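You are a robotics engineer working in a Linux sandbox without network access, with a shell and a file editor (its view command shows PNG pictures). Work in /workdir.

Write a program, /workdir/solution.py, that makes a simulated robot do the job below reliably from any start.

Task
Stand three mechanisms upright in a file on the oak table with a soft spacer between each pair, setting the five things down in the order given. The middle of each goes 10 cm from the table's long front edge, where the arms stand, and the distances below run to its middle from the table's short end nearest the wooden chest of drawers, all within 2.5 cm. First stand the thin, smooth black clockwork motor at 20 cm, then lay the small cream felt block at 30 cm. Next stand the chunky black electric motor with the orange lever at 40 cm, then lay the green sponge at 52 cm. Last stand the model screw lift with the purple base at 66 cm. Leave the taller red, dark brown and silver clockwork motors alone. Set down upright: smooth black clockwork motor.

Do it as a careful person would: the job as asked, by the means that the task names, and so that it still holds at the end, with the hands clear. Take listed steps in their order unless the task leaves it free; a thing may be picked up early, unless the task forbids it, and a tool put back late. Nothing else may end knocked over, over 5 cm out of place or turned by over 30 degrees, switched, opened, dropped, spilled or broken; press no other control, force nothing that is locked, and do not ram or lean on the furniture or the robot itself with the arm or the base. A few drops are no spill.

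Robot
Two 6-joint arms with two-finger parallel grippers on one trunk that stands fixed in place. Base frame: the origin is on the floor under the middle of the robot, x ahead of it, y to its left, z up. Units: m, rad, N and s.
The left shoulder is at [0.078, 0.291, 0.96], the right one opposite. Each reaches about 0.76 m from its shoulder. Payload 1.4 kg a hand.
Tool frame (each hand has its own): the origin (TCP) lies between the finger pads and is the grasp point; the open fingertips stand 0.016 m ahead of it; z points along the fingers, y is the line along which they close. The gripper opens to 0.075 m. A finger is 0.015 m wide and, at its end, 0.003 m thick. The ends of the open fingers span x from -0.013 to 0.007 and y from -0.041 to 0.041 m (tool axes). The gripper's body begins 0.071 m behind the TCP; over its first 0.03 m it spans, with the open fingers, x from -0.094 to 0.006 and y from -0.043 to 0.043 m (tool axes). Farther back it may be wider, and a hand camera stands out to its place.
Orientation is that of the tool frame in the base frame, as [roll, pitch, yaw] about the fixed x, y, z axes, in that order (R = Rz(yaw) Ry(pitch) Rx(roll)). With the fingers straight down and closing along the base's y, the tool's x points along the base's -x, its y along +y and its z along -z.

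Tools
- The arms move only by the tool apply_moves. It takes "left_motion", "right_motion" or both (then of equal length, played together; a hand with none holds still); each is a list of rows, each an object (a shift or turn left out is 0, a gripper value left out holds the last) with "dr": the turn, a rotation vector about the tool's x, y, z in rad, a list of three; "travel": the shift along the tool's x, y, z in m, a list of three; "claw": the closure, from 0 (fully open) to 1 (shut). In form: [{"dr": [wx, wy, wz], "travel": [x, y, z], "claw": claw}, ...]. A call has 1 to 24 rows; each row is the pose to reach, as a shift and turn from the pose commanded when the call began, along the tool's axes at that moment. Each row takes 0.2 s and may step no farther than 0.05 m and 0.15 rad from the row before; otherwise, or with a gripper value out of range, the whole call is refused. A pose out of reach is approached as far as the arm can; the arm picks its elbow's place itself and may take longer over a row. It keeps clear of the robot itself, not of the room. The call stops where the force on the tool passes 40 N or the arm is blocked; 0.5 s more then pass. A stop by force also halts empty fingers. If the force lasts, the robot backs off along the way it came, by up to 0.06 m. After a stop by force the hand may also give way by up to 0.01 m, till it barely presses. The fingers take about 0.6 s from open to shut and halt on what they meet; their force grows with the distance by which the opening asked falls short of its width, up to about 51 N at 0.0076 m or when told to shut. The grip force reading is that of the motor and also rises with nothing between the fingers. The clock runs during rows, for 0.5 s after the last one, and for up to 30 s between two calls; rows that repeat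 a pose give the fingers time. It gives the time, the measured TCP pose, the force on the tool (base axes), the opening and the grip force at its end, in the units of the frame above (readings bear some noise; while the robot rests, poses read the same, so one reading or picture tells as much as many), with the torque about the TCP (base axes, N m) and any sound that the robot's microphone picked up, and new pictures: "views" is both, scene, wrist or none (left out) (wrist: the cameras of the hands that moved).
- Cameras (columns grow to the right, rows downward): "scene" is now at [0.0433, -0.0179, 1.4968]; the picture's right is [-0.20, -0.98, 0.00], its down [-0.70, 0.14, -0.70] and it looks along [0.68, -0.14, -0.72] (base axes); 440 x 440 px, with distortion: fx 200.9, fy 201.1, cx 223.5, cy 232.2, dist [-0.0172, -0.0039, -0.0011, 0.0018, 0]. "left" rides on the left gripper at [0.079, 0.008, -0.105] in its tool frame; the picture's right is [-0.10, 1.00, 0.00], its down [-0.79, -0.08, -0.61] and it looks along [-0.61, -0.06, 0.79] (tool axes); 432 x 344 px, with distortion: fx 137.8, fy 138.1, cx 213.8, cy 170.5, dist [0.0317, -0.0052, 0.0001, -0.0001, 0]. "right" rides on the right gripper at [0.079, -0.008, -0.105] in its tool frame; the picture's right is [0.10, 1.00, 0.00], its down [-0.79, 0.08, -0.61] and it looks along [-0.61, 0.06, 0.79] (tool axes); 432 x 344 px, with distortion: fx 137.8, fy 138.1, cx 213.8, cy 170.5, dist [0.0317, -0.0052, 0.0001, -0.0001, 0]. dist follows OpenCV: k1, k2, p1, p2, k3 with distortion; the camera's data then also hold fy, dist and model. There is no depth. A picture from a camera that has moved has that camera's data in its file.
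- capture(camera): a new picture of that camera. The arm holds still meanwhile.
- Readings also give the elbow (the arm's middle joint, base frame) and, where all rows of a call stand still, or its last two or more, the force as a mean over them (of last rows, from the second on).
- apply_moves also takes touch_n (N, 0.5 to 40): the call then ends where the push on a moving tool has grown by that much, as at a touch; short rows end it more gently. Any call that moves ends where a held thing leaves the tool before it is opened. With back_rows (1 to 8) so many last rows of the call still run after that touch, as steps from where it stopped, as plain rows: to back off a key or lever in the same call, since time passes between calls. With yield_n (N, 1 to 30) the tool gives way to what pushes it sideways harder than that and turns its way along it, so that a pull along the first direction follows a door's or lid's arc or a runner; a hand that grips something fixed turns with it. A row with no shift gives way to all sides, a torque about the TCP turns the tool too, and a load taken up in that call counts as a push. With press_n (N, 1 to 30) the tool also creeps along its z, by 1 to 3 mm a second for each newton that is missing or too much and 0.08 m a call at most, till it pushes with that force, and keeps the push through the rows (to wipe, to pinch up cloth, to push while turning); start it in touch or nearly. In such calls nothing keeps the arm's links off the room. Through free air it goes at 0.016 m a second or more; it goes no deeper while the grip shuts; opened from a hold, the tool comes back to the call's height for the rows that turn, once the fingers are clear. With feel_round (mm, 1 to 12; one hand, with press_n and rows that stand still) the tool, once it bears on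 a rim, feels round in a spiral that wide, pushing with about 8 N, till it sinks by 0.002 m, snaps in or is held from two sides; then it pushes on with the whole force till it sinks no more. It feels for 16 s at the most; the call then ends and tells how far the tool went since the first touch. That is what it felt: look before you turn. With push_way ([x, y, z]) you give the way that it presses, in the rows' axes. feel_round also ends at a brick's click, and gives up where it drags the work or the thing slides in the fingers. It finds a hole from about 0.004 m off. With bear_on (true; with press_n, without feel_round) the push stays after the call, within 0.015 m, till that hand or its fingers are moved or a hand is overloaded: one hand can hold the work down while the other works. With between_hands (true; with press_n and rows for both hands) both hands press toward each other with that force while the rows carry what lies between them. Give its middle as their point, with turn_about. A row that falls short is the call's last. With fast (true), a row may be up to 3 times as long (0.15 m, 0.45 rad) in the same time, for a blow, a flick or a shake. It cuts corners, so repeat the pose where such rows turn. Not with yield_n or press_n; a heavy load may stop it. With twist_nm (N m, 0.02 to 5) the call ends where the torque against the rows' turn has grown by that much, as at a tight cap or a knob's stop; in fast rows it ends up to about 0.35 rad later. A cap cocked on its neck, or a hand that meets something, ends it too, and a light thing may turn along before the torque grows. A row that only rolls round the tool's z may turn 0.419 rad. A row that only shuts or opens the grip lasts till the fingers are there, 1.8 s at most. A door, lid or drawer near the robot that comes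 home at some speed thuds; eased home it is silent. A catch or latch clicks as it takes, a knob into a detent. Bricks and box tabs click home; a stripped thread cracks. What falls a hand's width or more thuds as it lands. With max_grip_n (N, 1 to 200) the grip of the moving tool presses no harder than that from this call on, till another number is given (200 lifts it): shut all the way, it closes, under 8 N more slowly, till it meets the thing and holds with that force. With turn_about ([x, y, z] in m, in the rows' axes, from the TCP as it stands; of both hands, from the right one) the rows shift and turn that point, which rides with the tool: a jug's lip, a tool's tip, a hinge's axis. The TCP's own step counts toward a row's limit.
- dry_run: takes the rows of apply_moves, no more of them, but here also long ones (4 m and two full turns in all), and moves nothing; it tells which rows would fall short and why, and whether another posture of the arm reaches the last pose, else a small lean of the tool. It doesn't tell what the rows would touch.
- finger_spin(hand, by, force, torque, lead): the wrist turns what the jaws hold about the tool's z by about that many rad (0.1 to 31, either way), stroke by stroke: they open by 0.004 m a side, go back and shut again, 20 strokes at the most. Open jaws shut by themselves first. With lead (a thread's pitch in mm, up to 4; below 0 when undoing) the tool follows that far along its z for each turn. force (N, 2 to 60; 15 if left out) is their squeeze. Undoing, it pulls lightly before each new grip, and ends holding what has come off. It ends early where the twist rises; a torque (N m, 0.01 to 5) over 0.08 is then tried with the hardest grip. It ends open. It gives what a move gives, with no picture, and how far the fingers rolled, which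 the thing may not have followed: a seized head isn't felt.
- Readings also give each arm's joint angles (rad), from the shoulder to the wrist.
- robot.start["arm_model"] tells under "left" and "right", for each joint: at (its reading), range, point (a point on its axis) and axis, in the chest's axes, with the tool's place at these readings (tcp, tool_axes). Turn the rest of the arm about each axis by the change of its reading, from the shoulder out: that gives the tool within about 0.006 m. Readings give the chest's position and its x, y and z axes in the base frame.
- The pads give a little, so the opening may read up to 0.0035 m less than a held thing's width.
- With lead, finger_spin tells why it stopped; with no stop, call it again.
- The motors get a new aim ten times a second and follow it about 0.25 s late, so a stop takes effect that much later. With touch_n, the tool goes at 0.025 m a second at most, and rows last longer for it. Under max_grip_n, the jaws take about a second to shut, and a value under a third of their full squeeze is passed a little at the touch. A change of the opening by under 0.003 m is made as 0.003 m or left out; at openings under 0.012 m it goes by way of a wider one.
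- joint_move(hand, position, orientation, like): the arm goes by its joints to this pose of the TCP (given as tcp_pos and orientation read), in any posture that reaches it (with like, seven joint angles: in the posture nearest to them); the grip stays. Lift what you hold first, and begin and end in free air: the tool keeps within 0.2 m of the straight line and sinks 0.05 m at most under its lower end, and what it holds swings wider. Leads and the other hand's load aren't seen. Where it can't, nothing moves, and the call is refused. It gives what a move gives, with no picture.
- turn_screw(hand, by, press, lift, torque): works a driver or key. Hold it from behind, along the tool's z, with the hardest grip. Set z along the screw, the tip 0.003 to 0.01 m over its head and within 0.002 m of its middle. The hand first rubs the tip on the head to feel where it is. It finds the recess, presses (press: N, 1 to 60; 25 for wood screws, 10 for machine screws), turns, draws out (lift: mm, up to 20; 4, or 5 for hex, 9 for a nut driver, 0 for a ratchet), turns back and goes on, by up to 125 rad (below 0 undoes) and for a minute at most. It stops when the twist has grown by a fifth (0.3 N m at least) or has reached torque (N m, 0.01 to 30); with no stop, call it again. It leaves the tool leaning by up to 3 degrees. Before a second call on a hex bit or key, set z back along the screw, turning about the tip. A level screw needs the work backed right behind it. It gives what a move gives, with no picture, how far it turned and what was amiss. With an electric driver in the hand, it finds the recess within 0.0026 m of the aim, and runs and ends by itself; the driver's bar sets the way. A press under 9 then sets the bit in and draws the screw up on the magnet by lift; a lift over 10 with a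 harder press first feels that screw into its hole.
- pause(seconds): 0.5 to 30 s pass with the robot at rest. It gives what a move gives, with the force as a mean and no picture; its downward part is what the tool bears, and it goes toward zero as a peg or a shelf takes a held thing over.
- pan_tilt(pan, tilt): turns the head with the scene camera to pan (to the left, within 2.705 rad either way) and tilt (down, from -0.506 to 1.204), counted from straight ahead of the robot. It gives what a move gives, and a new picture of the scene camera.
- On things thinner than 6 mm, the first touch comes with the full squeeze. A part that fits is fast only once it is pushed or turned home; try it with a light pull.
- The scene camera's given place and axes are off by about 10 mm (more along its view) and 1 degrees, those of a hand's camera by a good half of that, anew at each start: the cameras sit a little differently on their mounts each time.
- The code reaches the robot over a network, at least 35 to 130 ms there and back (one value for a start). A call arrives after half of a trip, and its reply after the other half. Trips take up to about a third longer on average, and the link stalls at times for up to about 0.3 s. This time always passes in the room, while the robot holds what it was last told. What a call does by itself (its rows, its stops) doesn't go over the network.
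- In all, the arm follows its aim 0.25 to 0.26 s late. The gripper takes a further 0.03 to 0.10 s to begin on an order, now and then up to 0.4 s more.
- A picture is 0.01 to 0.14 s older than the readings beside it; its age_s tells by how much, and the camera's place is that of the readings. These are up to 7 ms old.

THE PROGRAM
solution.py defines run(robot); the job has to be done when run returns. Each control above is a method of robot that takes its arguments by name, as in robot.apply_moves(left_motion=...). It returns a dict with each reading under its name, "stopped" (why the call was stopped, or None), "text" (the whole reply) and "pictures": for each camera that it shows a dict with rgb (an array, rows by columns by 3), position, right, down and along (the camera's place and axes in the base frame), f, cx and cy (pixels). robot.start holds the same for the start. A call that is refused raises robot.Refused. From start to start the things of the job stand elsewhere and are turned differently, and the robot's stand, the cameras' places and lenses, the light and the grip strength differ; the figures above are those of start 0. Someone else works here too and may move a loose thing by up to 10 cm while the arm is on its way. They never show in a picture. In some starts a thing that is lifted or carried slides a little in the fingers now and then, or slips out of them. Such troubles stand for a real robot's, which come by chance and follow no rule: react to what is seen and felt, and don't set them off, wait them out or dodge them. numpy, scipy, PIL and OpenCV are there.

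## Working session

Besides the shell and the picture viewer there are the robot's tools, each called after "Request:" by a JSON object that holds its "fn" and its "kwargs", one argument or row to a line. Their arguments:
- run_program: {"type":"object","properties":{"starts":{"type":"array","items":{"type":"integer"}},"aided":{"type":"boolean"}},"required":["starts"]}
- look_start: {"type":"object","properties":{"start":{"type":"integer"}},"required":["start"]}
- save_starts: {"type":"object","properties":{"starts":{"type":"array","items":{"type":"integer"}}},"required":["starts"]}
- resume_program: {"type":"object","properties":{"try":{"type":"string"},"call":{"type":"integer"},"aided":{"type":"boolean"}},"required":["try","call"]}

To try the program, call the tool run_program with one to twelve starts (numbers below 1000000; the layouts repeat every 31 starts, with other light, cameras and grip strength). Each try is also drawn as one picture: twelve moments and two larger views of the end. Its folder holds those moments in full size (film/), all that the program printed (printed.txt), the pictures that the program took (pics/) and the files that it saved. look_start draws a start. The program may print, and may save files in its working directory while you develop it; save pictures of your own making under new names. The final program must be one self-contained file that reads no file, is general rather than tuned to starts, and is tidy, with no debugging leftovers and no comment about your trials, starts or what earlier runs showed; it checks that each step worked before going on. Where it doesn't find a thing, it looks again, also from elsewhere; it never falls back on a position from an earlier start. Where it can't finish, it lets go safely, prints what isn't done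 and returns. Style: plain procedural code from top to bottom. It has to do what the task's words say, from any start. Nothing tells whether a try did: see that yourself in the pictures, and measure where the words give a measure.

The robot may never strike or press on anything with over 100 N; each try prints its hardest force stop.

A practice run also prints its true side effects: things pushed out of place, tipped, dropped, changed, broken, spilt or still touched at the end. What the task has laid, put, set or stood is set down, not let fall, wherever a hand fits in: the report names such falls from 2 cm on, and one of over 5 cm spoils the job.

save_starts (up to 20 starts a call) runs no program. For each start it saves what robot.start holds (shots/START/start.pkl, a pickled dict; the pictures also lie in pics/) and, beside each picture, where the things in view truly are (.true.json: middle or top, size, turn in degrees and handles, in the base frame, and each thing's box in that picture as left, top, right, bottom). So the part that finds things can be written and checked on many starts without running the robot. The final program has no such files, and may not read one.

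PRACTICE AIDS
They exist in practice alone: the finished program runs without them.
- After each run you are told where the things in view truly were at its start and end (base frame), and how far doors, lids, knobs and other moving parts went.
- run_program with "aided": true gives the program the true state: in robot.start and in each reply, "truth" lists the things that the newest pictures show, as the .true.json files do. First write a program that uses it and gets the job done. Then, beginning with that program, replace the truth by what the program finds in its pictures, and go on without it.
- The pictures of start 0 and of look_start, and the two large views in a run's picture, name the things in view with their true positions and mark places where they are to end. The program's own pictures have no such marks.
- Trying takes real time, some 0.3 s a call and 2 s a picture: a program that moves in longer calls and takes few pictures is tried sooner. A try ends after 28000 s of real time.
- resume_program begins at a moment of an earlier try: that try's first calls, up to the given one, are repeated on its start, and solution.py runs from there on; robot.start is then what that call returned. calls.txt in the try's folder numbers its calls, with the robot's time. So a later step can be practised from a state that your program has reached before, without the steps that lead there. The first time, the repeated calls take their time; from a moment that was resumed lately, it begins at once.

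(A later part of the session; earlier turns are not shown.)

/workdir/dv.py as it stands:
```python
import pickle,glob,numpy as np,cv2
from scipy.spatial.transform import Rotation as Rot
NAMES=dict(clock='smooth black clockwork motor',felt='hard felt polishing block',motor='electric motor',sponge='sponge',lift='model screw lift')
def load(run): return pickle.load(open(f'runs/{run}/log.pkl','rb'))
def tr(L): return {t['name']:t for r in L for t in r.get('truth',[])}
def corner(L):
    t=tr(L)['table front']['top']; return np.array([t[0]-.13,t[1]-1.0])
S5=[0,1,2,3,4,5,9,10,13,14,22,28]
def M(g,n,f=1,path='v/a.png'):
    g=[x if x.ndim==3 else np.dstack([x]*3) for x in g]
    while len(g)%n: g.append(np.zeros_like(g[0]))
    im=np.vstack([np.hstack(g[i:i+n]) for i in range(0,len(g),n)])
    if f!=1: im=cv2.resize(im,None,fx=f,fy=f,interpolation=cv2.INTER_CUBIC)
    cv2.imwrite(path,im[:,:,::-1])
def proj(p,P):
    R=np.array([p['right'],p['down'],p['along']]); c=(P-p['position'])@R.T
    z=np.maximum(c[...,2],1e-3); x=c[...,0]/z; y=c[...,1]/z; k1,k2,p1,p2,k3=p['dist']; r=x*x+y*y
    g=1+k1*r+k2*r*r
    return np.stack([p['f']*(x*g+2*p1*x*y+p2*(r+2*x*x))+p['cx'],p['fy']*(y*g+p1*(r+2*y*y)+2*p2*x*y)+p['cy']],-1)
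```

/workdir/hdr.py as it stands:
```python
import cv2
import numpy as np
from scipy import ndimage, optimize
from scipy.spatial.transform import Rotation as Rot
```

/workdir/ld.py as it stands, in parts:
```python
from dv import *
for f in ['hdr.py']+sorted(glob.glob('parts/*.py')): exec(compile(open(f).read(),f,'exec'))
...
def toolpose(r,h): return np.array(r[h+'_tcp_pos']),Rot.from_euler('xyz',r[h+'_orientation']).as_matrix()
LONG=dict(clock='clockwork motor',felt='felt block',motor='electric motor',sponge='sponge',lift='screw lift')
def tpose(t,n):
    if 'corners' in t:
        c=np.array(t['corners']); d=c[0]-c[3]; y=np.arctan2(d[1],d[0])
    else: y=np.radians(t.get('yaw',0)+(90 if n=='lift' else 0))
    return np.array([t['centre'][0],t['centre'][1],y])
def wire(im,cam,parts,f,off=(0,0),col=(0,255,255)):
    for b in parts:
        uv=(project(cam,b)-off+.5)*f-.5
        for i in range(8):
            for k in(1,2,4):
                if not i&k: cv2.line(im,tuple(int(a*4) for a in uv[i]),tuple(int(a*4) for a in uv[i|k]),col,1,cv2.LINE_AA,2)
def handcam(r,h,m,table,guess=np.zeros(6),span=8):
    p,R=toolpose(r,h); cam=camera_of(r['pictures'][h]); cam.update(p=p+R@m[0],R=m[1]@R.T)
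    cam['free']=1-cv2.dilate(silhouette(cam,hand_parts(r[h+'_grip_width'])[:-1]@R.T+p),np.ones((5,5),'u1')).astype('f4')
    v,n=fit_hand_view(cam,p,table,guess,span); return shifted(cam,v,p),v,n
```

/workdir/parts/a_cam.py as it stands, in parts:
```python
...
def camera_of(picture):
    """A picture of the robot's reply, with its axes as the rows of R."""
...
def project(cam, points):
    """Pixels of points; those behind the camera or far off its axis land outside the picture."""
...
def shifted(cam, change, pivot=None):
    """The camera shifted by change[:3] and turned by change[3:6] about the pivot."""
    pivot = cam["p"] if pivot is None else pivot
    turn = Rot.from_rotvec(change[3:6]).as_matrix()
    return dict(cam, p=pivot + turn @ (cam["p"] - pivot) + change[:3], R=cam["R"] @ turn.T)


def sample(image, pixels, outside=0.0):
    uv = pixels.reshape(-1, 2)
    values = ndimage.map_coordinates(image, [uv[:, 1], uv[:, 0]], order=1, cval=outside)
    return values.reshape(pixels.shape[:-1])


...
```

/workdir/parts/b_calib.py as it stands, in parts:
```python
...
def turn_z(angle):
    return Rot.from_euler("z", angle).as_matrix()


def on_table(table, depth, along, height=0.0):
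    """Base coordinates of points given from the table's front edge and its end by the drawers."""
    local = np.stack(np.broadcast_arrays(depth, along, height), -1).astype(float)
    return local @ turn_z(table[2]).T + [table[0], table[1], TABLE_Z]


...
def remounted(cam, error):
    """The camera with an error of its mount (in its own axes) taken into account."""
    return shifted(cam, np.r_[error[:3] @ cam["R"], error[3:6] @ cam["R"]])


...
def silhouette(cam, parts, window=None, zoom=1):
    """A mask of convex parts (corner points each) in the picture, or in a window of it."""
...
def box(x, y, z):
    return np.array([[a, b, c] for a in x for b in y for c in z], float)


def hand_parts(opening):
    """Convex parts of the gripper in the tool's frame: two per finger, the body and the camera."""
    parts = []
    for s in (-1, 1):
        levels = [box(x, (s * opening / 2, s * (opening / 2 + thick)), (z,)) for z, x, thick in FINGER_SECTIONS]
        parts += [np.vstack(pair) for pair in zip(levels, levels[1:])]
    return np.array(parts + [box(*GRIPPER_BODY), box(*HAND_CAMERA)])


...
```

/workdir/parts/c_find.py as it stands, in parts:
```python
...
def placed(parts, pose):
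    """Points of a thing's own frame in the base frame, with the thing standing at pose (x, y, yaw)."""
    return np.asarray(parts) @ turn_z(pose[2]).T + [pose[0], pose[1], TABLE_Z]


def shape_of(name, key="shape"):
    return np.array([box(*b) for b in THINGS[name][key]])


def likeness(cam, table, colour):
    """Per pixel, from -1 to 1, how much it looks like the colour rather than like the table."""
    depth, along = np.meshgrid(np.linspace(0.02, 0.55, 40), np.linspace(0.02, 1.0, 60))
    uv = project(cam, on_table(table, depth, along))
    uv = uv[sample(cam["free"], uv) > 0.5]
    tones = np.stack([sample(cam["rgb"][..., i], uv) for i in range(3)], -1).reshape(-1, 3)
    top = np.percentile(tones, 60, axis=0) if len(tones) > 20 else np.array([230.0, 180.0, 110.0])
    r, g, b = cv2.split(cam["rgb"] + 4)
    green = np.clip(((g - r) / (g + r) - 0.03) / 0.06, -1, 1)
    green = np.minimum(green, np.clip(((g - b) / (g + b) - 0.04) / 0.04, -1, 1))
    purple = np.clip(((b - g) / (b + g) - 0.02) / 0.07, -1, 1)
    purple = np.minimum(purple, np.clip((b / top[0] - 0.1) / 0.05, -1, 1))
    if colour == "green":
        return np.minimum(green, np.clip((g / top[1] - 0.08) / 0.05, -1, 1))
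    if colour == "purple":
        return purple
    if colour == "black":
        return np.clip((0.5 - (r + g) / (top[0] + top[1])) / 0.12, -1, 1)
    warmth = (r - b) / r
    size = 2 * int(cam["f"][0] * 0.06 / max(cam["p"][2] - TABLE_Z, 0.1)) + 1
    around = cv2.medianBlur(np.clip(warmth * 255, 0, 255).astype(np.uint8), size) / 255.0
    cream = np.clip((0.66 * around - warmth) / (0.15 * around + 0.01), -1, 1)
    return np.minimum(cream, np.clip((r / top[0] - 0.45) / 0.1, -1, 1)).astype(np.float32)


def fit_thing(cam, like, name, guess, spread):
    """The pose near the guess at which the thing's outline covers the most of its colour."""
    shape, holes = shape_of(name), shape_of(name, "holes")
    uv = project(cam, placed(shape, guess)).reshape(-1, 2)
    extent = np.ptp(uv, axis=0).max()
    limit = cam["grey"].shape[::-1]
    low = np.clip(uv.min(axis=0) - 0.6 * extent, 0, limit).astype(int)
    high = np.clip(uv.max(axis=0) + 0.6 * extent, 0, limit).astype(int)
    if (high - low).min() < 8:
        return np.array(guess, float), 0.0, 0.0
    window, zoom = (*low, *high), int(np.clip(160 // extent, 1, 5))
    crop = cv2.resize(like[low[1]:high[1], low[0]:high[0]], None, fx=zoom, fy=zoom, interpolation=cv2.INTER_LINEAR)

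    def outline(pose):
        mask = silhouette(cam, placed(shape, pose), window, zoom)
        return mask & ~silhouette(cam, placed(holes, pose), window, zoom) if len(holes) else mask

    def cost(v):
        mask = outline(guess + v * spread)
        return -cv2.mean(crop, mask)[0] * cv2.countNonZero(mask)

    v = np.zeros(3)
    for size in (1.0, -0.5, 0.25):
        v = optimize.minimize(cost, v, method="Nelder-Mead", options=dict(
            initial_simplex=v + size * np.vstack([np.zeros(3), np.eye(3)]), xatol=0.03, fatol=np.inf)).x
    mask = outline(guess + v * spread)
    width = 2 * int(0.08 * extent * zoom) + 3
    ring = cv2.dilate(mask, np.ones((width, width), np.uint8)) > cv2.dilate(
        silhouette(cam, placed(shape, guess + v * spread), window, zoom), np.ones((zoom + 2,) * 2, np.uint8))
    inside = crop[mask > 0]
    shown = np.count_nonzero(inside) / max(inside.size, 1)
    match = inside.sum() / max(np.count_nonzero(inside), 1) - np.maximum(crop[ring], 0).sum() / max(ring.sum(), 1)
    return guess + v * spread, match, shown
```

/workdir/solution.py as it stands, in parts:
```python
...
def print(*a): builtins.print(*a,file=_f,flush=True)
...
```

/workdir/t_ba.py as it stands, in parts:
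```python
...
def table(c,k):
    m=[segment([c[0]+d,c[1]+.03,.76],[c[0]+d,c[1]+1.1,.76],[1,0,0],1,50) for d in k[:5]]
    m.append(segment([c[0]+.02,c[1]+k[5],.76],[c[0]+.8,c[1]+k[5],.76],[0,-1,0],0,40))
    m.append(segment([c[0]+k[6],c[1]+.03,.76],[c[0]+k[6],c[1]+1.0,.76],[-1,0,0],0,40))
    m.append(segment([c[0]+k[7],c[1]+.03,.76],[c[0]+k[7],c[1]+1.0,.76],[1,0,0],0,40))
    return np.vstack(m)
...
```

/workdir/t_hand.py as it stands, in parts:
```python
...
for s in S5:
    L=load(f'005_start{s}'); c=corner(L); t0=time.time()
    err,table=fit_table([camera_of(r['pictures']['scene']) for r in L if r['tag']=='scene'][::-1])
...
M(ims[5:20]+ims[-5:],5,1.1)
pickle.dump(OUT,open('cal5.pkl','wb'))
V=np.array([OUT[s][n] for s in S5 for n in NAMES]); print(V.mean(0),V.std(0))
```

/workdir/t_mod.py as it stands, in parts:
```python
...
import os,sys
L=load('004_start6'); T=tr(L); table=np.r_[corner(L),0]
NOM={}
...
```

View /workdir/v/a.png

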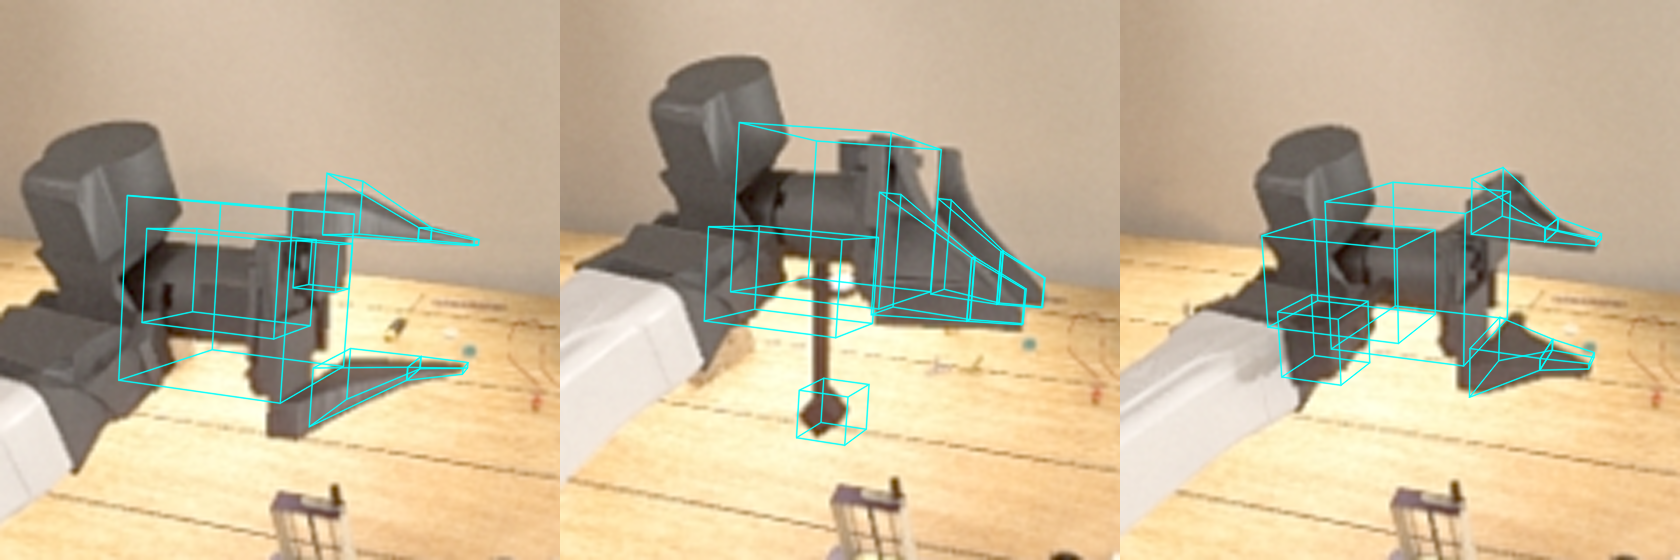

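```bash
cd /workdir
python - <<'E'
from ld import *
L=load('004_start6'); T=tr(L); C=pickle.load(open('c4.pkl','rb')); ims=[]
for k,t in T.items():
    if 'motor' in k or 'cap' in k or 'nut' in k or 'lever' in k: print(k,t.get('centre'),t.get('size'),t.get('handles',''))
for i,n,y in ((7,'motor',None),(8,'motor',-.016),(9,'motor',-.016),(11,'motor',.016),(12,'motor',.016),(14,'clock',-.01),(16,'clock',-.01),(18,'clock',.01)):
    cam=C[i]; p=tpose(T[NAMES[n]],n); side=np.sign(cam['p'][1]-p[1])
    a,b=np.meshgrid(np.arange(-.07,.07,.0004),np.arange(.09,-.02,-.0004))
    P=np.stack([a,0*a+side*abs(y),b],-1) if y else np.stack([a,b-.035,0*a+.05],-1)
    uv=project(cam,placed(P,p)).astype('f4')
    im=cv2.remap((255*(cam['rgb']/255)**.5).astype('u1'),uv[...,0],uv[...,1],cv2.INTER_CUBIC)
    for gx in np.arange(-.06,.061,.02):
        for gz in np.arange(0,.081,.02): cv2.circle(im,(int((gx+.07)/.0004),int((.09-gz)/.0004)),1,(0,255,255),-1)
    cv2.putText(im,f'{i} side{side:+.0f} {(cam["p"]-np.r_[p[:2],.76]).round(2)}',(3,12),0,.4,(255,0,0)); ims.append(im)
M(ims,4,1.15)
E
```

```text
smooth black clockwork motor [0.491, -0.179, 0.798] [0.102, 0.024, 0.076] 
electric motor [0.483, 0.067, 0.792] [0.108, 0.065, 0.064] 
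knurled brush cap [0.455, 0.055, 0.814] [0.01, 0.01, 0.009] 
electric motor shaft [0.455, 0.054, 0.792] None 
electric motor reversing lever [0.527, 0.062, 0.799] None [[0.527, 0.037, 0.8]]
smooth black clockwork motor drive shaft [0.51, -0.179, 0.83] None 
inner terminal nut [0.53, 0.076, 0.774] None [[0.53, 0.076, 0.774]]
outer terminal nut [0.53, 0.057, 0.774] None [[0.53, 0.057, 0.774]]
smooth black clockwork motor winding square [0.484, -0.192, 0.796] None 
smooth black motor brake lever [0.543, -0.188, 0.799] None [[0.552, -0.188, 0.8]]
smooth black motor reversing lever [0.539, -0.188, 0.777] None [[0.549, -0.188, 0.775]]
```

View /workdir/v/a.png

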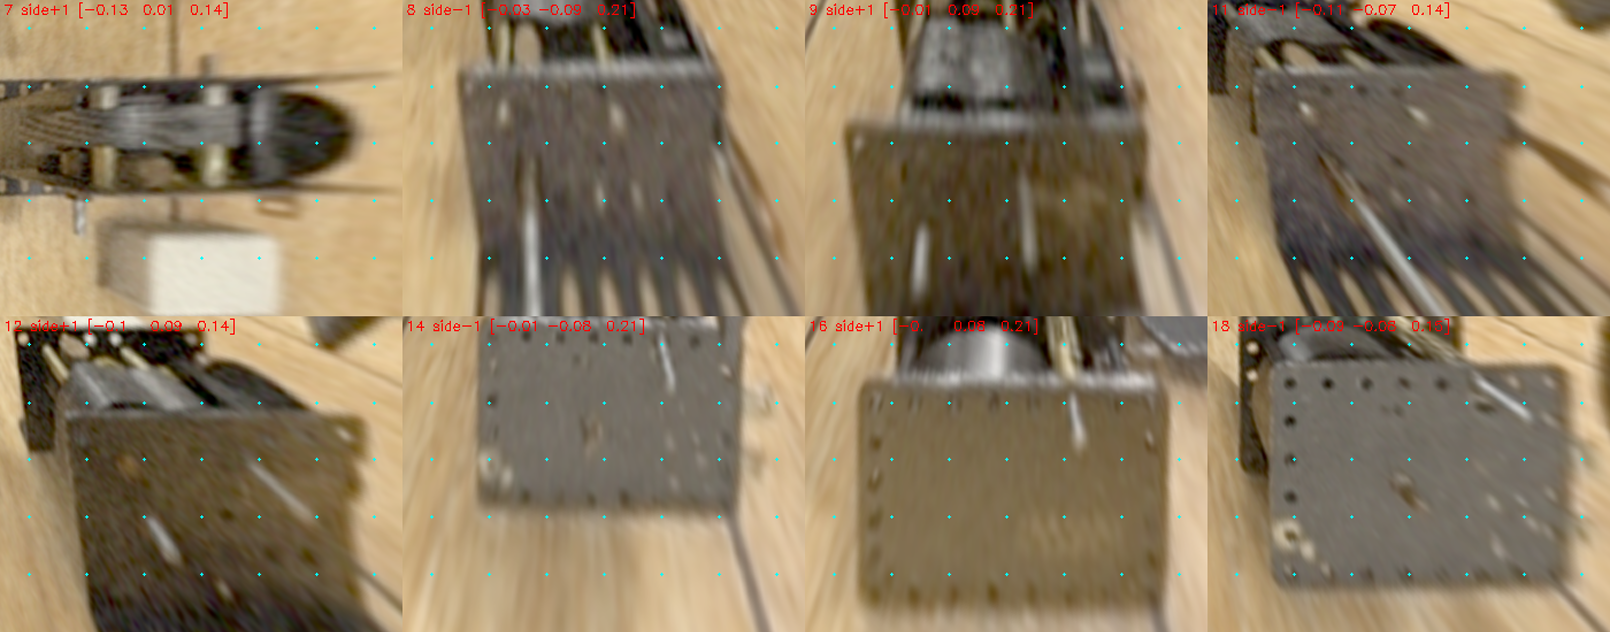

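```bash
cd /workdir
cat > parts/0_const.py <<'E'

TABLE_Z, TABLE_DEPTH = 0.76, 0.838
PLANK_GAPS = (0.10, 0.26, 0.42, 0.58, 0.742)      # from the table's front edge
STAND_PLATE = (-0.0785, 0.1609, 0.4283, 0.8657)   # back, front, half width, height

# The gripper in the tool's frame. Finger sections: z, span in x, thickness.
FINGER_SECTIONS = ((0.016, (-0.013, 0.007), 0.0035), (-0.015, (-0.031, 0.008), 0.008),
                   (-0.04, (-0.058, 0.007), 0.021), (-0.06, (-0.092, 0.006), 0.033), (-0.088, (-0.092, 0.006), 0.033))
GRIPPER_BODY = (((-0.094, 0.006), (-0.045, 0.045), (-0.101, -0.068)), ((-0.08, -0.008), (-0.036, 0.036), (-0.22, -0.101)))
HAND_CAMERA = (((0.07, 0.1), (-0.022, 0.022), (-0.128, -0.098)), ((-0.008, 0.07), (-0.014, 0.014), (-0.12, -0.106)))

# Each thing as boxes (spans in x, y, z) about its middle on the table: shape is what has its colour,
# holes is what hides part of that, solid is what the hand has to keep clear of.
THINGS = {
    "clockwork motor": dict(
        colour="black", holes=[],
        shape=[((-0.049, 0.047), (-0.0105, -0.0095), (0, 0.076)), ((-0.049, 0.047), (0.0095, 0.0105), (0, 0.076)),
               ((-0.046, 0.04), (-0.01, 0.01), (0.004, 0.07))],
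        solid=[((-0.051, 0.051), (-0.011, 0.011), (0, 0.076)), ((0.017, 0.021), (-0.02, 0.02), (0.068, 0.072)),
               ((0.047, 0.062), (-0.012, 0.0), (0.01, 0.046))]),
    "felt block": dict(
        colour="cream", holes=[],
        shape=[((-0.03, 0.03), (-0.02, 0.02), (0, 0.022))],
        solid=[((-0.03, 0.03), (-0.02, 0.02), (0, 0.022))]),
    "electric motor": dict(
        colour="black", holes=[],
        shape=[((-0.047, 0.043), (-0.0175, -0.0165), (0, 0.064)), ((-0.047, 0.043), (0.0165, 0.0175), (0, 0.064)),
               ((-0.04, 0.045), (-0.017, 0.017), (0.008, 0.056)), ((-0.047, 0.043), (-0.031, 0.031), (0, 0.002))],
        solid=[((-0.047, 0.056), (-0.018, 0.018), (0, 0.064)), ((-0.047, 0.043), (-0.033, 0.033), (0, 0.003)),
               ((-0.03, -0.026), (-0.045, 0.027), (0.03, 0.034)), ((0.004, 0.008), (0, 0.029), (0.035, 0.039)),
               ((0.038, 0.052), (-0.036, 0), (0.034, 0.046))]),
    "sponge": dict(
        colour="green", holes=[],
        shape=[((-0.045, 0.045), (-0.03, 0.03), (0, 0.032))],
        solid=[((-0.045, 0.045), (-0.03, 0.03), (0, 0.032))]),
    "screw lift": dict(
        colour="purple", shape=[((-0.057, 0.057), (-0.07, 0.07), (0, 0.013))],
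        holes=[((-0.04, 0.027), (-0.032, 0.032), (0.018, 0.021)), ((0.027, 0.047), (-0.032, 0.032), (0.013, 0.03)),
               ((0.0245, 0.0495), (-0.039, -0.038), (0.013, 0.141)), ((0.0245, 0.0495), (0.038, 0.039), (0.013, 0.141))],
        solid=[((-0.057, 0.057), (-0.07, 0.07), (0, 0.013)), ((-0.04, 0.047), (-0.032, 0.032), (0.013, 0.022)),
               ((0.0245, 0.0495), (-0.039, 0.039), (0.013, 0.032)), ((0.0245, 0.0495), (-0.039, 0.039), (0.137, 0.141)),
               ((0.0245, 0.0495), (-0.039, -0.02), (0.013, 0.141)), ((0.0245, 0.0495), (0.02, 0.039), (0.013, 0.141)),
               ((0.035, 0.039), (-0.002, 0.002), (0.013, 0.141)), ((0.031, 0.043), (-0.035, 0.005), (0.141, 0.178))]),
    "scale": dict(
        colour="black", holes=[],
        shape=[((-0.105, 0.105), (-0.08, 0.08), (0, 0.019))],
        solid=[((-0.105, 0.105), (-0.08, 0.08), (0, 0.021))]),
}
E
python - <<'E'
import re
s=open('/workdir/parts/b_calib.py').read()
s=s.replace('''"""Convex parts of the gripper in the tool's frame: two per finger, the body and the camera."""''','''"""Convex parts of the gripper in the tool's frame; the last two are its camera."""''')
s=s.replace("return np.array(parts + [box(*GRIPPER_BODY), box(*HAND_CAMERA)])","return np.array(parts + [box(*b) for b in GRIPPER_BODY + HAND_CAMERA])")
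open('/workdir/parts/b_calib.py','w').write(s)
s=open('/workdir/ld.py').read().replace("[:-1]@R.T","[:-3]@R.T"); open('/workdir/ld.py','w').write(s)
s=open('/workdir/parts/c_find.py').read()
s=s.replace("return np.clip((0.5 - (r + g) / (top[0] + top[1])) / 0.12, -1, 1)","return np.clip((0.52 - r / top[0]) / 0.14, -1, 1)")
s=s[:s.index("def fit_thing")]+'''def fit_thing(cam, like, name, guess, spread):
    """The pose near the guess at which the thing's outline covers the most of its colour.

    Also returns how well it matches there (up to 1) and how much of the outline is in sight."""
    shape, holes = shape_of(name), shape_of(name, "holes")
    uv = project(cam, placed(shape, guess)).reshape(-1, 2)
    extent = min(np.ptp(uv, axis=0).max(), 300)
    limit = cam["grey"].shape[::-1]
    low = np.clip(uv.min(axis=0) - 0.6 * extent, 0, limit).astype(int)
    high = np.clip(uv.max(axis=0) + 0.6 * extent, 0, limit).astype(int)
    if (high - low).min() < 8:
        return np.array(guess, float), 0.0, 0.0
    window, zoom = (*low, *high), int(np.clip(160 // extent, 1, 5))
    crop = cv2.resize(like[low[1]:high[1], low[0]:high[0]], None, fx=zoom, fy=zoom, interpolation=cv2.INTER_LINEAR)

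    def outline(pose):
        mask = silhouette(cam, placed(shape, pose), window, zoom)
        return mask & ~silhouette(cam, placed(holes, pose), window, zoom) if len(holes) else mask

    def cost(v):
        mask = outline(guess + v * spread)
        return -cv2.mean(crop, mask)[0] * cv2.countNonZero(mask) + 0.001 * area * (v @ v)

    v, area = np.zeros(3), cv2.countNonZero(outline(guess))
    for size in (1.0, -0.5, 0.25):
        v = optimize.minimize(cost, v, method="Nelder-Mead", options=dict(
            initial_simplex=v + size * np.vstack([np.zeros(3), np.eye(3)]), xatol=0.03, fatol=np.inf)).x
    pose = guess + v * spread
    whole = silhouette(cam, placed(shape, pose), window, zoom)
    gap, width = (np.ones((2 * int(n * zoom) + 1,) * 2, np.uint8) for n in (1, 1.5 + 0.08 * extent))
    ring = cv2.dilate(whole, width) > cv2.dilate(whole, gap)
    inside = crop[outline(pose) > 0]
    match = inside.sum() / max(np.count_nonzero(inside), 1) - np.maximum(crop[ring], 0).sum() / max(ring.sum(), 1)
    return pose, match, np.count_nonzero(inside) / max(inside.size, 1)


def candidates(cam, like, name, table, count):
    """The best places for a thing on the part of the table within reach, as (match, pose)."""
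    depth, along = np.meshgrid(np.arange(0.03, 0.56, 0.008), np.arange(0.03, 1.0, 0.008))
    places = on_table(table, depth.ravel(), along.ravel())
    corners = shape_of(name).reshape(-1, 3)
    spans = zip(corners.min(axis=0), corners.max(axis=0), (7, 5, 3))
    points = box(*(np.linspace(low, high, 2 * n + 1)[1::2] for low, high, n in spans))
    score = sample(like, project(cam, places[:, None] + points @ turn_z(table[2]).T)).mean(axis=1)
    found = []
    for _ in range(count):
        place = places[score.argmax(), :2]
        score[np.linalg.norm(places[:, :2] - place, axis=1) < 0.055] = -np.inf
        fits = [fit_thing(cam, like, name, np.r_[place, table[2] + yaw], np.array([0.008, 0.008, 0.2]))
                for yaw in np.radians([0, 45, -45, 90])]
        pose, match, shown = max(fits, key=lambda fit: fit[1])
        found.append((match * min(1.0, shown / 0.7), pose))
    return sorted(found, key=lambda entry: -entry[0])


def covered(cam, name, pose):
    """1 where a thing shows in the picture."""
    return cv2.dilate(silhouette(cam, placed(shape_of(name, "solid"), pose)), np.ones((3, 3), np.uint8))


def find_things(cam, table):
    """The poses of the things that the head camera's picture shows."""
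    top = [on_table(table, d, a) for d in np.linspace(0, 0.7, 8) for a in np.linspace(0, 1.2, 13)]
    free = cam["free"] * silhouette(cam, [top])
    likes = {colour: likeness(cam, table, colour) for colour in ("purple", "green", "black", "cream")}
    poses = {}
    for name in ("screw lift", "scale", "sponge"):
        match, pose = candidates(cam, likes[THINGS[name]["colour"]] * free, name, table, 1)[0]
        DBG[name] = match
        if match > 0.25:
            poses[name] = pose
            free = free * (1 - covered(cam, name, pose))
    motors = ("clockwork motor", "electric motor")
    options = [candidates(cam, likes["black"] * free, name, table, 3) for name in motors]
    pairs = [(a, b) for a in options[0] for b in options[1] if np.linalg.norm(a[1][:2] - b[1][:2]) > 0.04]
    for name, (match, pose) in zip(motors, max(pairs, key=lambda pair: pair[0][0] + pair[1][0], default=())):
        DBG[name] = match
        if match > 0.25:
            poses[name] = pose
            free = free * (1 - covered(cam, name, pose))
    DBG['opt'] = [[round(m, 2) for m, _ in o] for o in options]
    match, pose = candidates(cam, likes["cream"] * free, "felt block", table, 3)[0]
    DBG["felt block"] = match
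    if match > 0.25:
        poses["felt block"] = pose
    return poses
'''
open('/workdir/parts/c_find.py','w').write(s)
E
cat > t_scene.py <<'E'
from ld import *
import time,sys
DBG={}
CAL=pickle.load(open('cal5.pkl','rb')); ims=[]; ERR={n:[] for n in NAMES}
for s in S5:
    L=load(f'005_start{s}'); rs=[r for r in L if r['tag']=='scene']; T=tr(L[:L.index(rs[-1])+1] if 0 else rs); table=CAL[s]['table']
    cam=remounted(camera_of(rs[-1]['pictures']['scene']),CAL[s]['err']); cam['free']=np.ones_like(cam['grey'])
    t0=time.time(); P=find_things(cam,table); o=f'{s:2d} {time.time()-t0:.1f}s'
    for n in NAMES:
        if LONG[n] in P:
            e=(P[LONG[n]]-tpose(T[NAMES[n]],n))*[1000,1000,57.3]; e[2]=(e[2]+90)%180-90; ERR[n].append(e)
            o+=f' |{e[0]:4.0f}{e[1]:4.0f}{e[2]:4.0f} {DBG[LONG[n]]:.2f}'
        else: o+=f' | ---- {DBG.get(LONG[n],0):.2f}'
    print(o,(P.get('scale',np.zeros(3))-table).round(2),round(DBG['scale'],2),np.array(DBG['opt'])[:,:2].ravel())
    f=2.5; uv=project(cam,on_table(table,.25,.42)); off=(uv-[110,60]).astype(int)
    im=cv2.resize(cam['rgb'][off[1]:off[1]+120,off[0]:off[0]+220].astype('u1'),None,fx=f,fy=f,interpolation=cv2.INTER_CUBIC)
    for k in P: wire(im,cam,placed(shape_of(k),P[k]),f,off)
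    ims.append(im)
M(ims,3)
for n in ERR: print(n,np.median(ERR[n],0),np.std(ERR[n],0))
E
python t_scene.py
```

```text
Traceback (most recent call last):
  File "/workdir/t_scene.py", line 8, in <module>
    t0=time.time(); P=find_things(cam,table); o=f'{s:2d} {time.time()-t0:.1f}s'
                      ~~~~~~~~~~~^^^^^^^^^^^
  File "parts/c_find.py", line 105, in find_things
    DBG[name] = match
    ^^^
NameError: name 'DBG' is not defined
```

```bash
cd /workdir; sed -i 's/^from dv import \*/from dv import *\nDBG={}/' ld.py; sed -i '/^DBG={}/d' t_scene.py; python t_scene.py
```

```text
 0 1.4s |  -6  -0  -2 0.40 | 196 243  -4 0.71 |  -0   2  -0 0.67 |   7  -1  -6 0.57 | ---- 0.19 [0.39 0.11 0.  ] 0.76 [0.55 0.55 0.67 0.  ]
 1 1.5s |  -4  -4  -9 0.25 |   9   1  -4 0.54 |   1   1   0 0.48 |   9   0  -1 0.66 |   9   2   1 0.26 [0.39 0.11 0.  ] 0.8 [0.38 0.37 0.48 0.  ]
 2 1.4s | ---- 0.16 |  13  -1   4 0.68 | ---- 0.03 |  18  -1  -1 0.66 |   8   2   0 0.36 [ 0.39  0.11 -0.  ] 0.69 [0.16 0.01 0.03 0.02]
 3 1.4s | ---- 0.19 | 343 516   7 0.74 |   1   2   2 0.56 |   9  -1   0 0.79 |   6   1   0 0.31 [0.39 0.11 0.01] 0.77 [0.49 0.19 0.56 0.  ]
 4 1.4s |  -4   0  -1 0.54 | 131 242 -22 0.42 |   0   1   0 0.64 |   4  -0  -0 0.61 | ---- -0.14 [0.39 0.11 0.  ] 0.82 [0.59 0.54 0.64 0.64]
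 5 1.5s |  -5  -0  -1 0.41 |  82 266  -5 0.61 |  -4   1   1 0.70 |   6   1   0 0.72 | ---- 0.03 [ 0.39  0.11 -0.  ] 0.85 [ 0.58  0.41  0.7  -0.03]
 9 1.5s |  -6  -0  -3 0.34 |  37 340 -25 0.61 |   1   2   2 0.72 |   5  -0  -2 0.71 | ---- 0.10 [0.39 0.11 0.  ] 0.8 [0.58 0.34 0.72 0.71]
10 1.4s |   0  -1  -4 0.34 | 133 459 -25 0.68 |  -4   2   1 0.65 |  10  -1  -4 0.58 | ---- 0.13 [ 0.39  0.11 -0.  ] 0.69 [0.59 0.34 0.65 0.02]
13 1.4s |  -1  -2  -2 0.40 | 202 323 -26 0.71 |  -3   1  -1 0.57 |   8 -17 -90 0.77 | ---- 0.17 [0.39 0.11 0.  ] 0.73 [0.43 0.4  0.57 0.09]
14 1.4s | -10  -1  -5 0.45 |  10   2   2 0.45 |   1   2   0 0.75 |   4   0  -1 0.80 |   7   2  -1 0.30 [ 0.39  0.11 -0.  ] 0.86 [0.6  0.57 0.75 0.7 ]
22 1.3s |   3  -0  -0 0.55 | -57 418 -44 0.53 |  -1   2   0 0.57 |   3  -1  -0 0.68 | ---- -0.26 [ 0.39  0.11 -0.01] 0.75 [0.55 0.5  0.57 0.16]
28 1.3s | ---- 0.11 | 125 340  59 0.57 |   2   3   2 0.32 |  12 -18 -87 0.58 | ---- -0.04 [ 0.39  0.11 -0.02] 0.7 [0.27 0.11 0.32 0.07]
clock [-3.9171 -0.4603 -2.2881] [3.5104 1.1632 2.418 ]
felt [103.4539 294.9293  -4.9125] [105.8627 170.587   24.7466]
motor [0.1405 1.5839 0.4146] [2.1429 0.6031 0.9777]
sponge [ 7.7357 -0.6313 -0.9559] [ 3.9997  6.4623 32.37  ]
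lift [7.0824 1.8997 0.1642] [0.8908 0.4589 0.4213]
```

```bash
cd /workdir; python - <<'E'
from ld import *
CAL=pickle.load(open('cal5.pkl','rb')); ims=[]
for s in (0,2,4,22,28):
    L=load(f'005_start{s}'); rs=[r for r in L if r['tag']=='scene']; table=CAL[s]['table']
    cam=remounted(camera_of(rs[-1]['pictures']['scene']),CAL[s]['err']); cam['free']=np.ones_like(cam['grey'])
    uv=project(cam,on_table(table,.25,.47)); off=(uv-[95,42]).astype(int); cr=lambda a:a[off[1]:off[1]+84,off[0]:off[0]+190]
    ims.append(cr(cam['rgb']).astype('u1'))
    l=lambda c:((cr(likeness(cam,table,c))+1)*127).astype('u1')
    ims.append(np.dstack([l('purple'),l('green'),l('black')])); ims.append(l('cream'))
    T=tr(rs)
    print(s,[ (n,[int(sample(cam['rgb'][...,i],project(cam,placed([[0,dy,dz]],tpose(T[NAMES[n]],n))))[0]) for i in range(3)]) for n,dy,dz in(('felt',0,.022),('lift',.052,.013),('lift',-.052,.013),('sponge',0,.032),('lift',.1,0))])
M(ims,3,3)
E
```

```text
0 [('felt', [254, 249, 220]), ('lift', [185, 145, 166]), ('lift', [118, 87, 104]), ('sponge', [86, 126, 86]), ('lift', [252, 241, 178])]
2 [('felt', [254, 255, 254]), ('lift', [165, 137, 160]), ('lift', [125, 90, 121]), ('sponge', [118, 165, 116]), ('lift', [202, 159, 108])]
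4 [('felt', [253, 232, 195]), ('lift', [175, 135, 149]), ('lift', [88, 60, 73]), ('sponge', [69, 98, 65]), ('lift', [253, 238, 177])]
22 [('felt', [254, 246, 211]), ('lift', [144, 112, 120]), ('lift', [88, 62, 77]), ('sponge', [82, 120, 77]), ('lift', [254, 216, 142])]
28 [('felt', [254, 254, 255]), ('lift', [210, 170, 186]), ('lift', [117, 87, 97]), ('sponge', [131, 173, 119]), ('lift', [254, 254, 224])]
```

View /workdir/v/a.png

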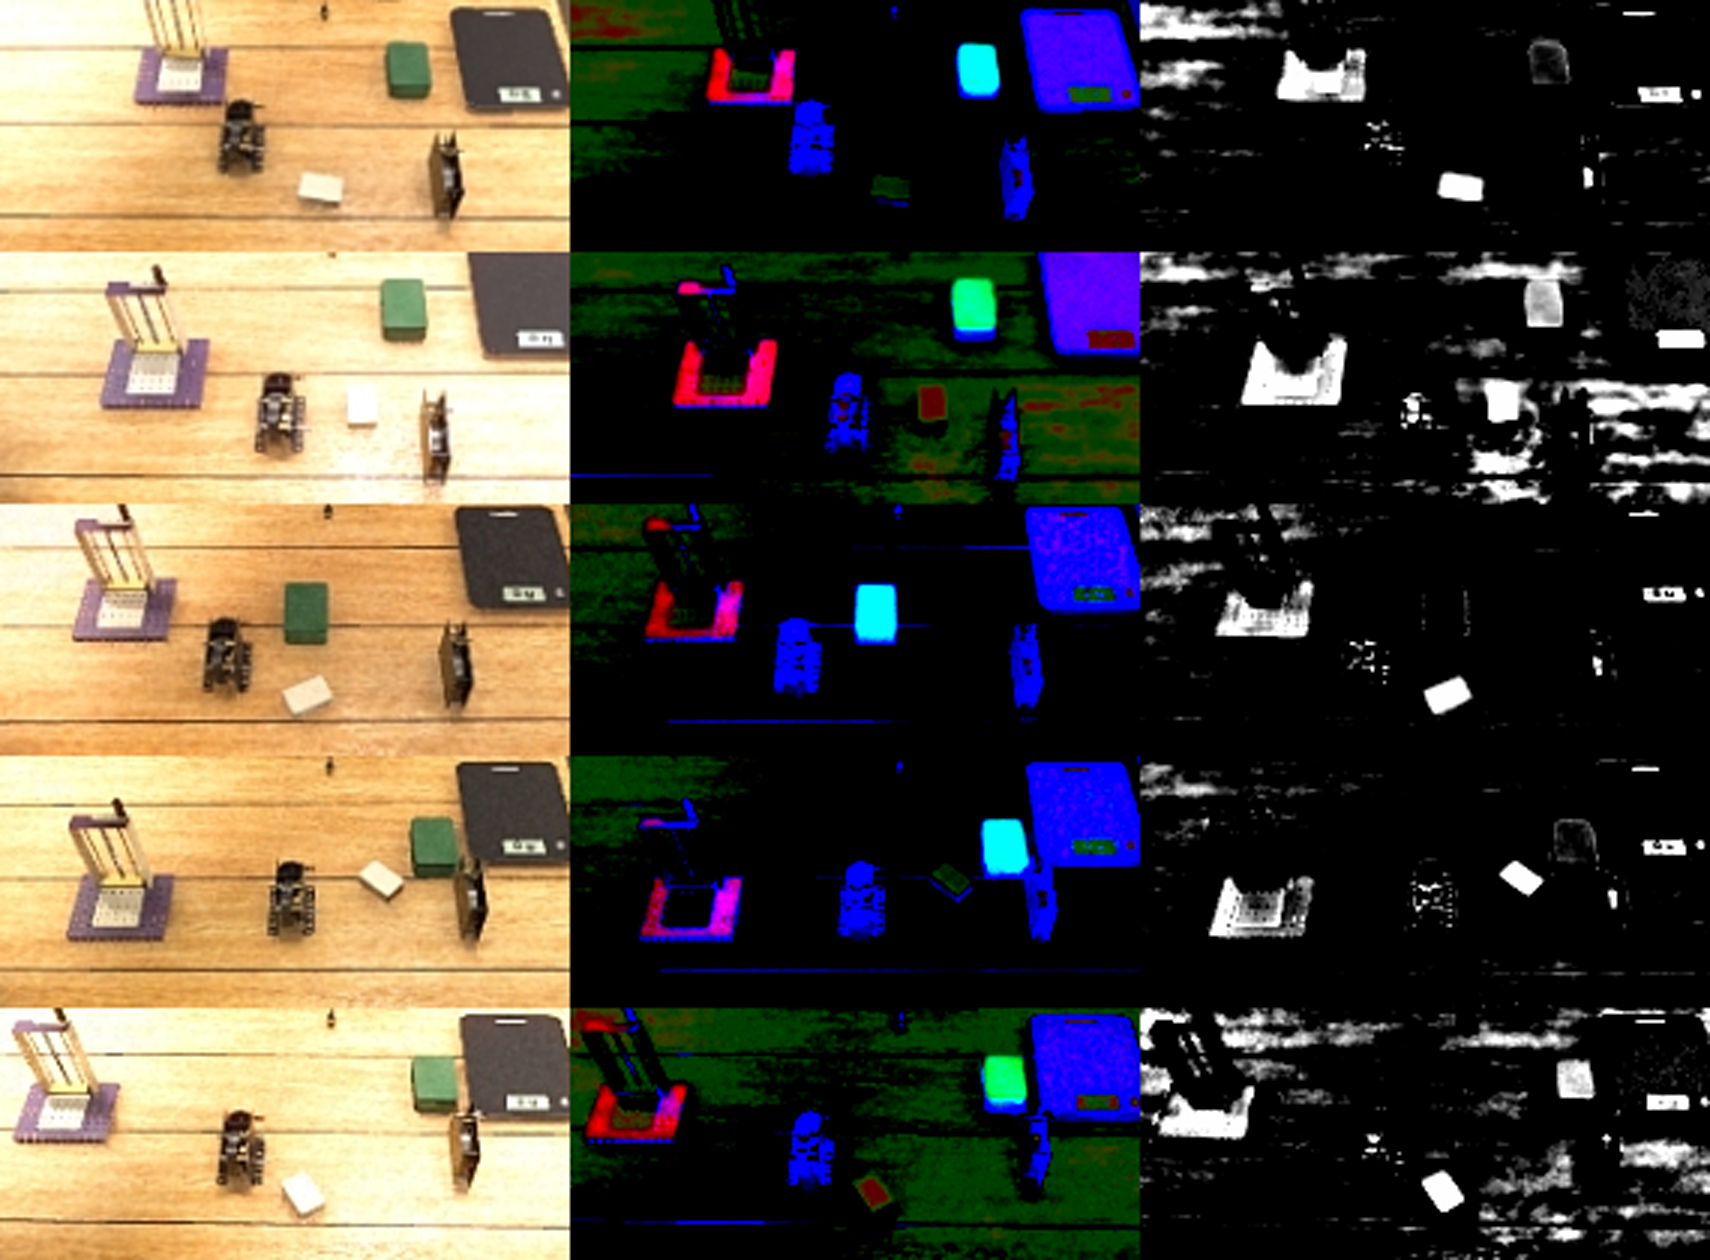

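```bash
cd /workdir; cat > mkcams.py <<'E'
from ld import *
CAL=pickle.load(open('cal5.pkl','rb')); V=[]
for s in S5:
    L=load(f'005_start{s}'); table=CAL[s]['table']; T={}
    for r in L:
        T=dict(T,**{t['name']:t for t in r.get('truth',[])})
        if r['tag']=='scene':
            cam=remounted(camera_of(r['pictures']['scene']),CAL[s]['err']); cam['free']=np.ones_like(cam['grey'])
        elif r['tag'] in NAMES:
            h='left' if 'left' in r['pictures'] else 'right'; m=CAL[s][h]
            p,R=toolpose(r,h); cam=camera_of(r['pictures'][h]); cam.update(p=p+R@m[0],R=m[1]@R.T)
            cam['free']=1-cv2.dilate(silhouette(cam,hand_parts(.075)[:-3]@R.T+p),np.ones((5,5),'u1')).astype('f4')
            cam=shifted(cam,CAL[s][r['tag']],p)
        else: continue
        cam['rgb']=cam['rgb'].astype('u1'); cam['free']=cam['free'].astype('u1'); del cam['grey']
        V.append(dict(s=s,tag=r['tag'],cam=cam,table=table,T={n:tpose(T[NAMES[n]],n) for n in NAMES}))
pickle.dump(V,open('views.pkl','wb'))
E
python mkcams.py; cat >> ld.py <<'E'
def views():
    for v in pickle.load(open('views.pkl','rb')):
        c=v['cam']; c['rgb']=c['rgb'].astype('f4'); c['grey']=c['rgb'].mean(2); c['free']=c['free'].astype('f4'); yield v
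E
python - <<'E'
from ld import *
F={}
for v in views():
    cam=v['cam']; table=v['table']
    depth, along = np.meshgrid(np.linspace(0.02, 0.55, 40), np.linspace(0.02, 1.0, 60))
    uv = project(cam, on_table(table, depth, along)); uv = uv[sample(cam["free"], uv) > 0.5]
    tones = np.stack([sample(cam["rgb"][..., i], uv) for i in range(3)], -1); top=np.percentile(tones,60,axis=0)
    k='S' if v['tag']=='scene' else 'H'
    def add(key,c): F.setdefault(k+' '+key,[]).append([c[0]/top[0],c[2]/top[2],c[1]/c[0],c[2]/c[1],(c[0]+c[2])/2/c[1]])
    add('table',top); F.setdefault(k+' abs',[]).append(np.r_[top,0,0]/100)
    for n,key,b in (('felt','top',(0,0,.022)),('felt','front',None),('sponge','top',(0,0,.032)),('sponge','front',(-.045,0,.016)),('lift','L',(-.02,.052,.013)),('lift','R',(-.02,-.052,.013)),('lift','front',(-.057,0,.006)),('lift','plat',(-.01,0,.021)),('motor','core',(0,0,.055)),('motor','near',(-.035,0,.02)),('clock','core',(-.01,0,.06))):
        if k=='H' and v['tag']!=n: continue
        p=v['T'][n]
        if b is None:
            o=placed([[.03,0,.011],[-.03,0,.011],[0,.02,.011],[0,-.02,.011]],p); c0=placed([[0,0,.011]],p); d=(o-c0)/np.linalg.norm(o-c0,axis=1)[:,None]; P=o[(d@(cam['p']-c0[0])).argmax()][None]
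        else: P=placed([b],p)
        u,w=np.round(project(cam,P)[0]).astype(int); q=0 if k=='S' and key=='front' else 1 if k=='S' else 3
        if sample(cam['free'],np.array([[u,w]]))[0]>.5: add(n+' '+key,np.median(cam['rgb'][w-q:w+q+1,u-q:u+q+1].reshape(-1,3),0)+4)
print('                R/tR            B/tB            G/R             B/G             m')
for k in sorted(F): print(f'{k:15s}',' | '.join(' '.join(f'{x:.2f}' for x in c) for c in np.percentile(F[k],[0,50,100],axis=0).T))
E
```

```text
                R/tR            B/tB            G/R             B/G             m
H abs           1.76 2.41 2.54 | 1.31 1.87 2.24 | 0.76 1.17 1.53 | 0.00 0.00 0.00 | 0.00 0.00 0.00
H clock core    0.39 0.68 0.95 | 0.52 1.33 1.72 | 0.86 0.93 0.97 | 0.87 0.93 0.99 | 0.98 1.01 1.05
H felt front    0.40 0.59 0.79 | 0.35 0.67 1.15 | 0.71 0.79 0.87 | 0.55 0.69 0.77 | 0.96 0.97 1.00
H felt top      1.03 1.09 1.14 | 1.78 1.95 2.13 | 0.93 0.96 1.00 | 0.83 0.87 0.97 | 0.94 0.96 0.98
H lift L        0.35 0.50 0.60 | 0.58 0.96 1.12 | 0.75 0.78 0.82 | 1.13 1.25 1.36 | 1.18 1.26 1.32
H lift R        0.34 0.44 0.50 | 0.59 0.85 0.93 | 0.75 0.77 0.78 | 1.20 1.29 1.45 | 1.25 1.30 1.37
H lift front    nan nan nan | nan nan nan | nan nan nan | nan nan nan | nan nan nan
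H lift plat     0.46 0.78 1.03 | 0.58 1.20 1.71 | 0.84 0.94 0.98 | 0.75 0.82 0.90 | 0.94 0.95 0.97
H motor core    0.12 0.31 0.40 | 0.09 0.49 0.61 | 0.71 0.89 0.93 | 0.55 0.86 0.97 | 0.91 0.99 1.02
H motor near    0.18 0.27 0.34 | 0.12 0.22 0.33 | 0.65 0.71 0.74 | 0.42 0.55 0.60 | 0.94 0.98 1.02
H sponge front  0.22 0.28 0.31 | 0.25 0.35 0.50 | 1.03 1.14 1.22 | 0.44 0.54 0.60 | 0.69 0.72 0.73
H sponge top    0.39 0.43 0.51 | 0.82 0.94 1.00 | 1.23 1.27 1.35 | 0.72 0.77 0.82 | 0.74 0.77 0.79
H table         1.00 1.00 1.00 | 1.00 1.00 1.00 | 0.74 0.78 0.90 | 0.54 0.61 0.69 | 0.90 0.95 0.98
S abs           2.07 2.44 2.54 | 1.66 2.06 2.45 | 1.03 1.41 1.88 | 0.00 0.00 0.00 | 0.00 0.00 0.00
S clock core    0.47 0.64 0.88 | 0.71 0.95 1.35 | 0.86 0.92 0.96 | 0.88 0.93 0.98 | 0.98 1.01 1.03
S felt front    0.45 0.69 0.91 | 0.36 0.70 1.03 | 0.73 0.80 0.90 | 0.55 0.72 0.84 | 0.94 0.98 1.00
S felt top      1.02 1.03 1.06 | 1.38 1.60 1.82 | 0.90 0.99 1.02 | 0.83 0.92 1.02 | 0.95 0.97 1.00
S lift L        0.54 0.65 0.79 | 0.80 1.06 1.43 | 0.76 0.80 0.88 | 1.05 1.16 1.26 | 1.16 1.20 1.27
S lift R        0.39 0.53 0.66 | 0.61 0.85 1.06 | 0.73 0.77 0.85 | 1.09 1.22 1.32 | 1.21 1.25 1.33
S lift front    0.28 0.46 0.76 | 0.10 0.41 0.64 | 0.47 0.68 0.82 | 0.34 0.78 0.92 | 0.97 1.14 1.25
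S lift plat     0.73 0.94 1.13 | 0.80 1.32 2.03 | 0.88 0.95 1.00 | 0.77 0.88 0.95 | 0.94 0.97 1.00
S motor core    0.27 0.41 0.58 | 0.36 0.54 0.76 | 0.78 0.89 0.93 | 0.74 0.86 0.94 | 0.94 0.99 1.05
S motor near    0.18 0.31 0.42 | 0.11 0.23 0.29 | 0.64 0.70 0.77 | 0.46 0.58 0.68 | 0.91 1.00 1.07
S sponge front  0.18 0.28 0.43 | 0.17 0.31 0.47 | 0.96 1.11 1.26 | 0.44 0.57 0.64 | 0.65 0.74 0.82
S sponge top    0.29 0.36 0.54 | 0.56 0.64 0.69 | 1.31 1.46 1.55 | 0.64 0.69 0.75 | 0.65 0.68 0.73
S table         1.00 1.00 1.00 | 1.00 1.00 1.00 | 0.75 0.84 0.97 | 0.60 0.69 0.78 | 0.89 0.94 0.98
numpy/_core/fromnumeric.py:3860: RuntimeWarning: Mean of empty slice.
  return _methods._mean(a, axis=axis, dtype=dtype,
numpy/_core/_methods.py:136: RuntimeWarning: invalid value encountered in divide
  ret = um.true_divide(
```

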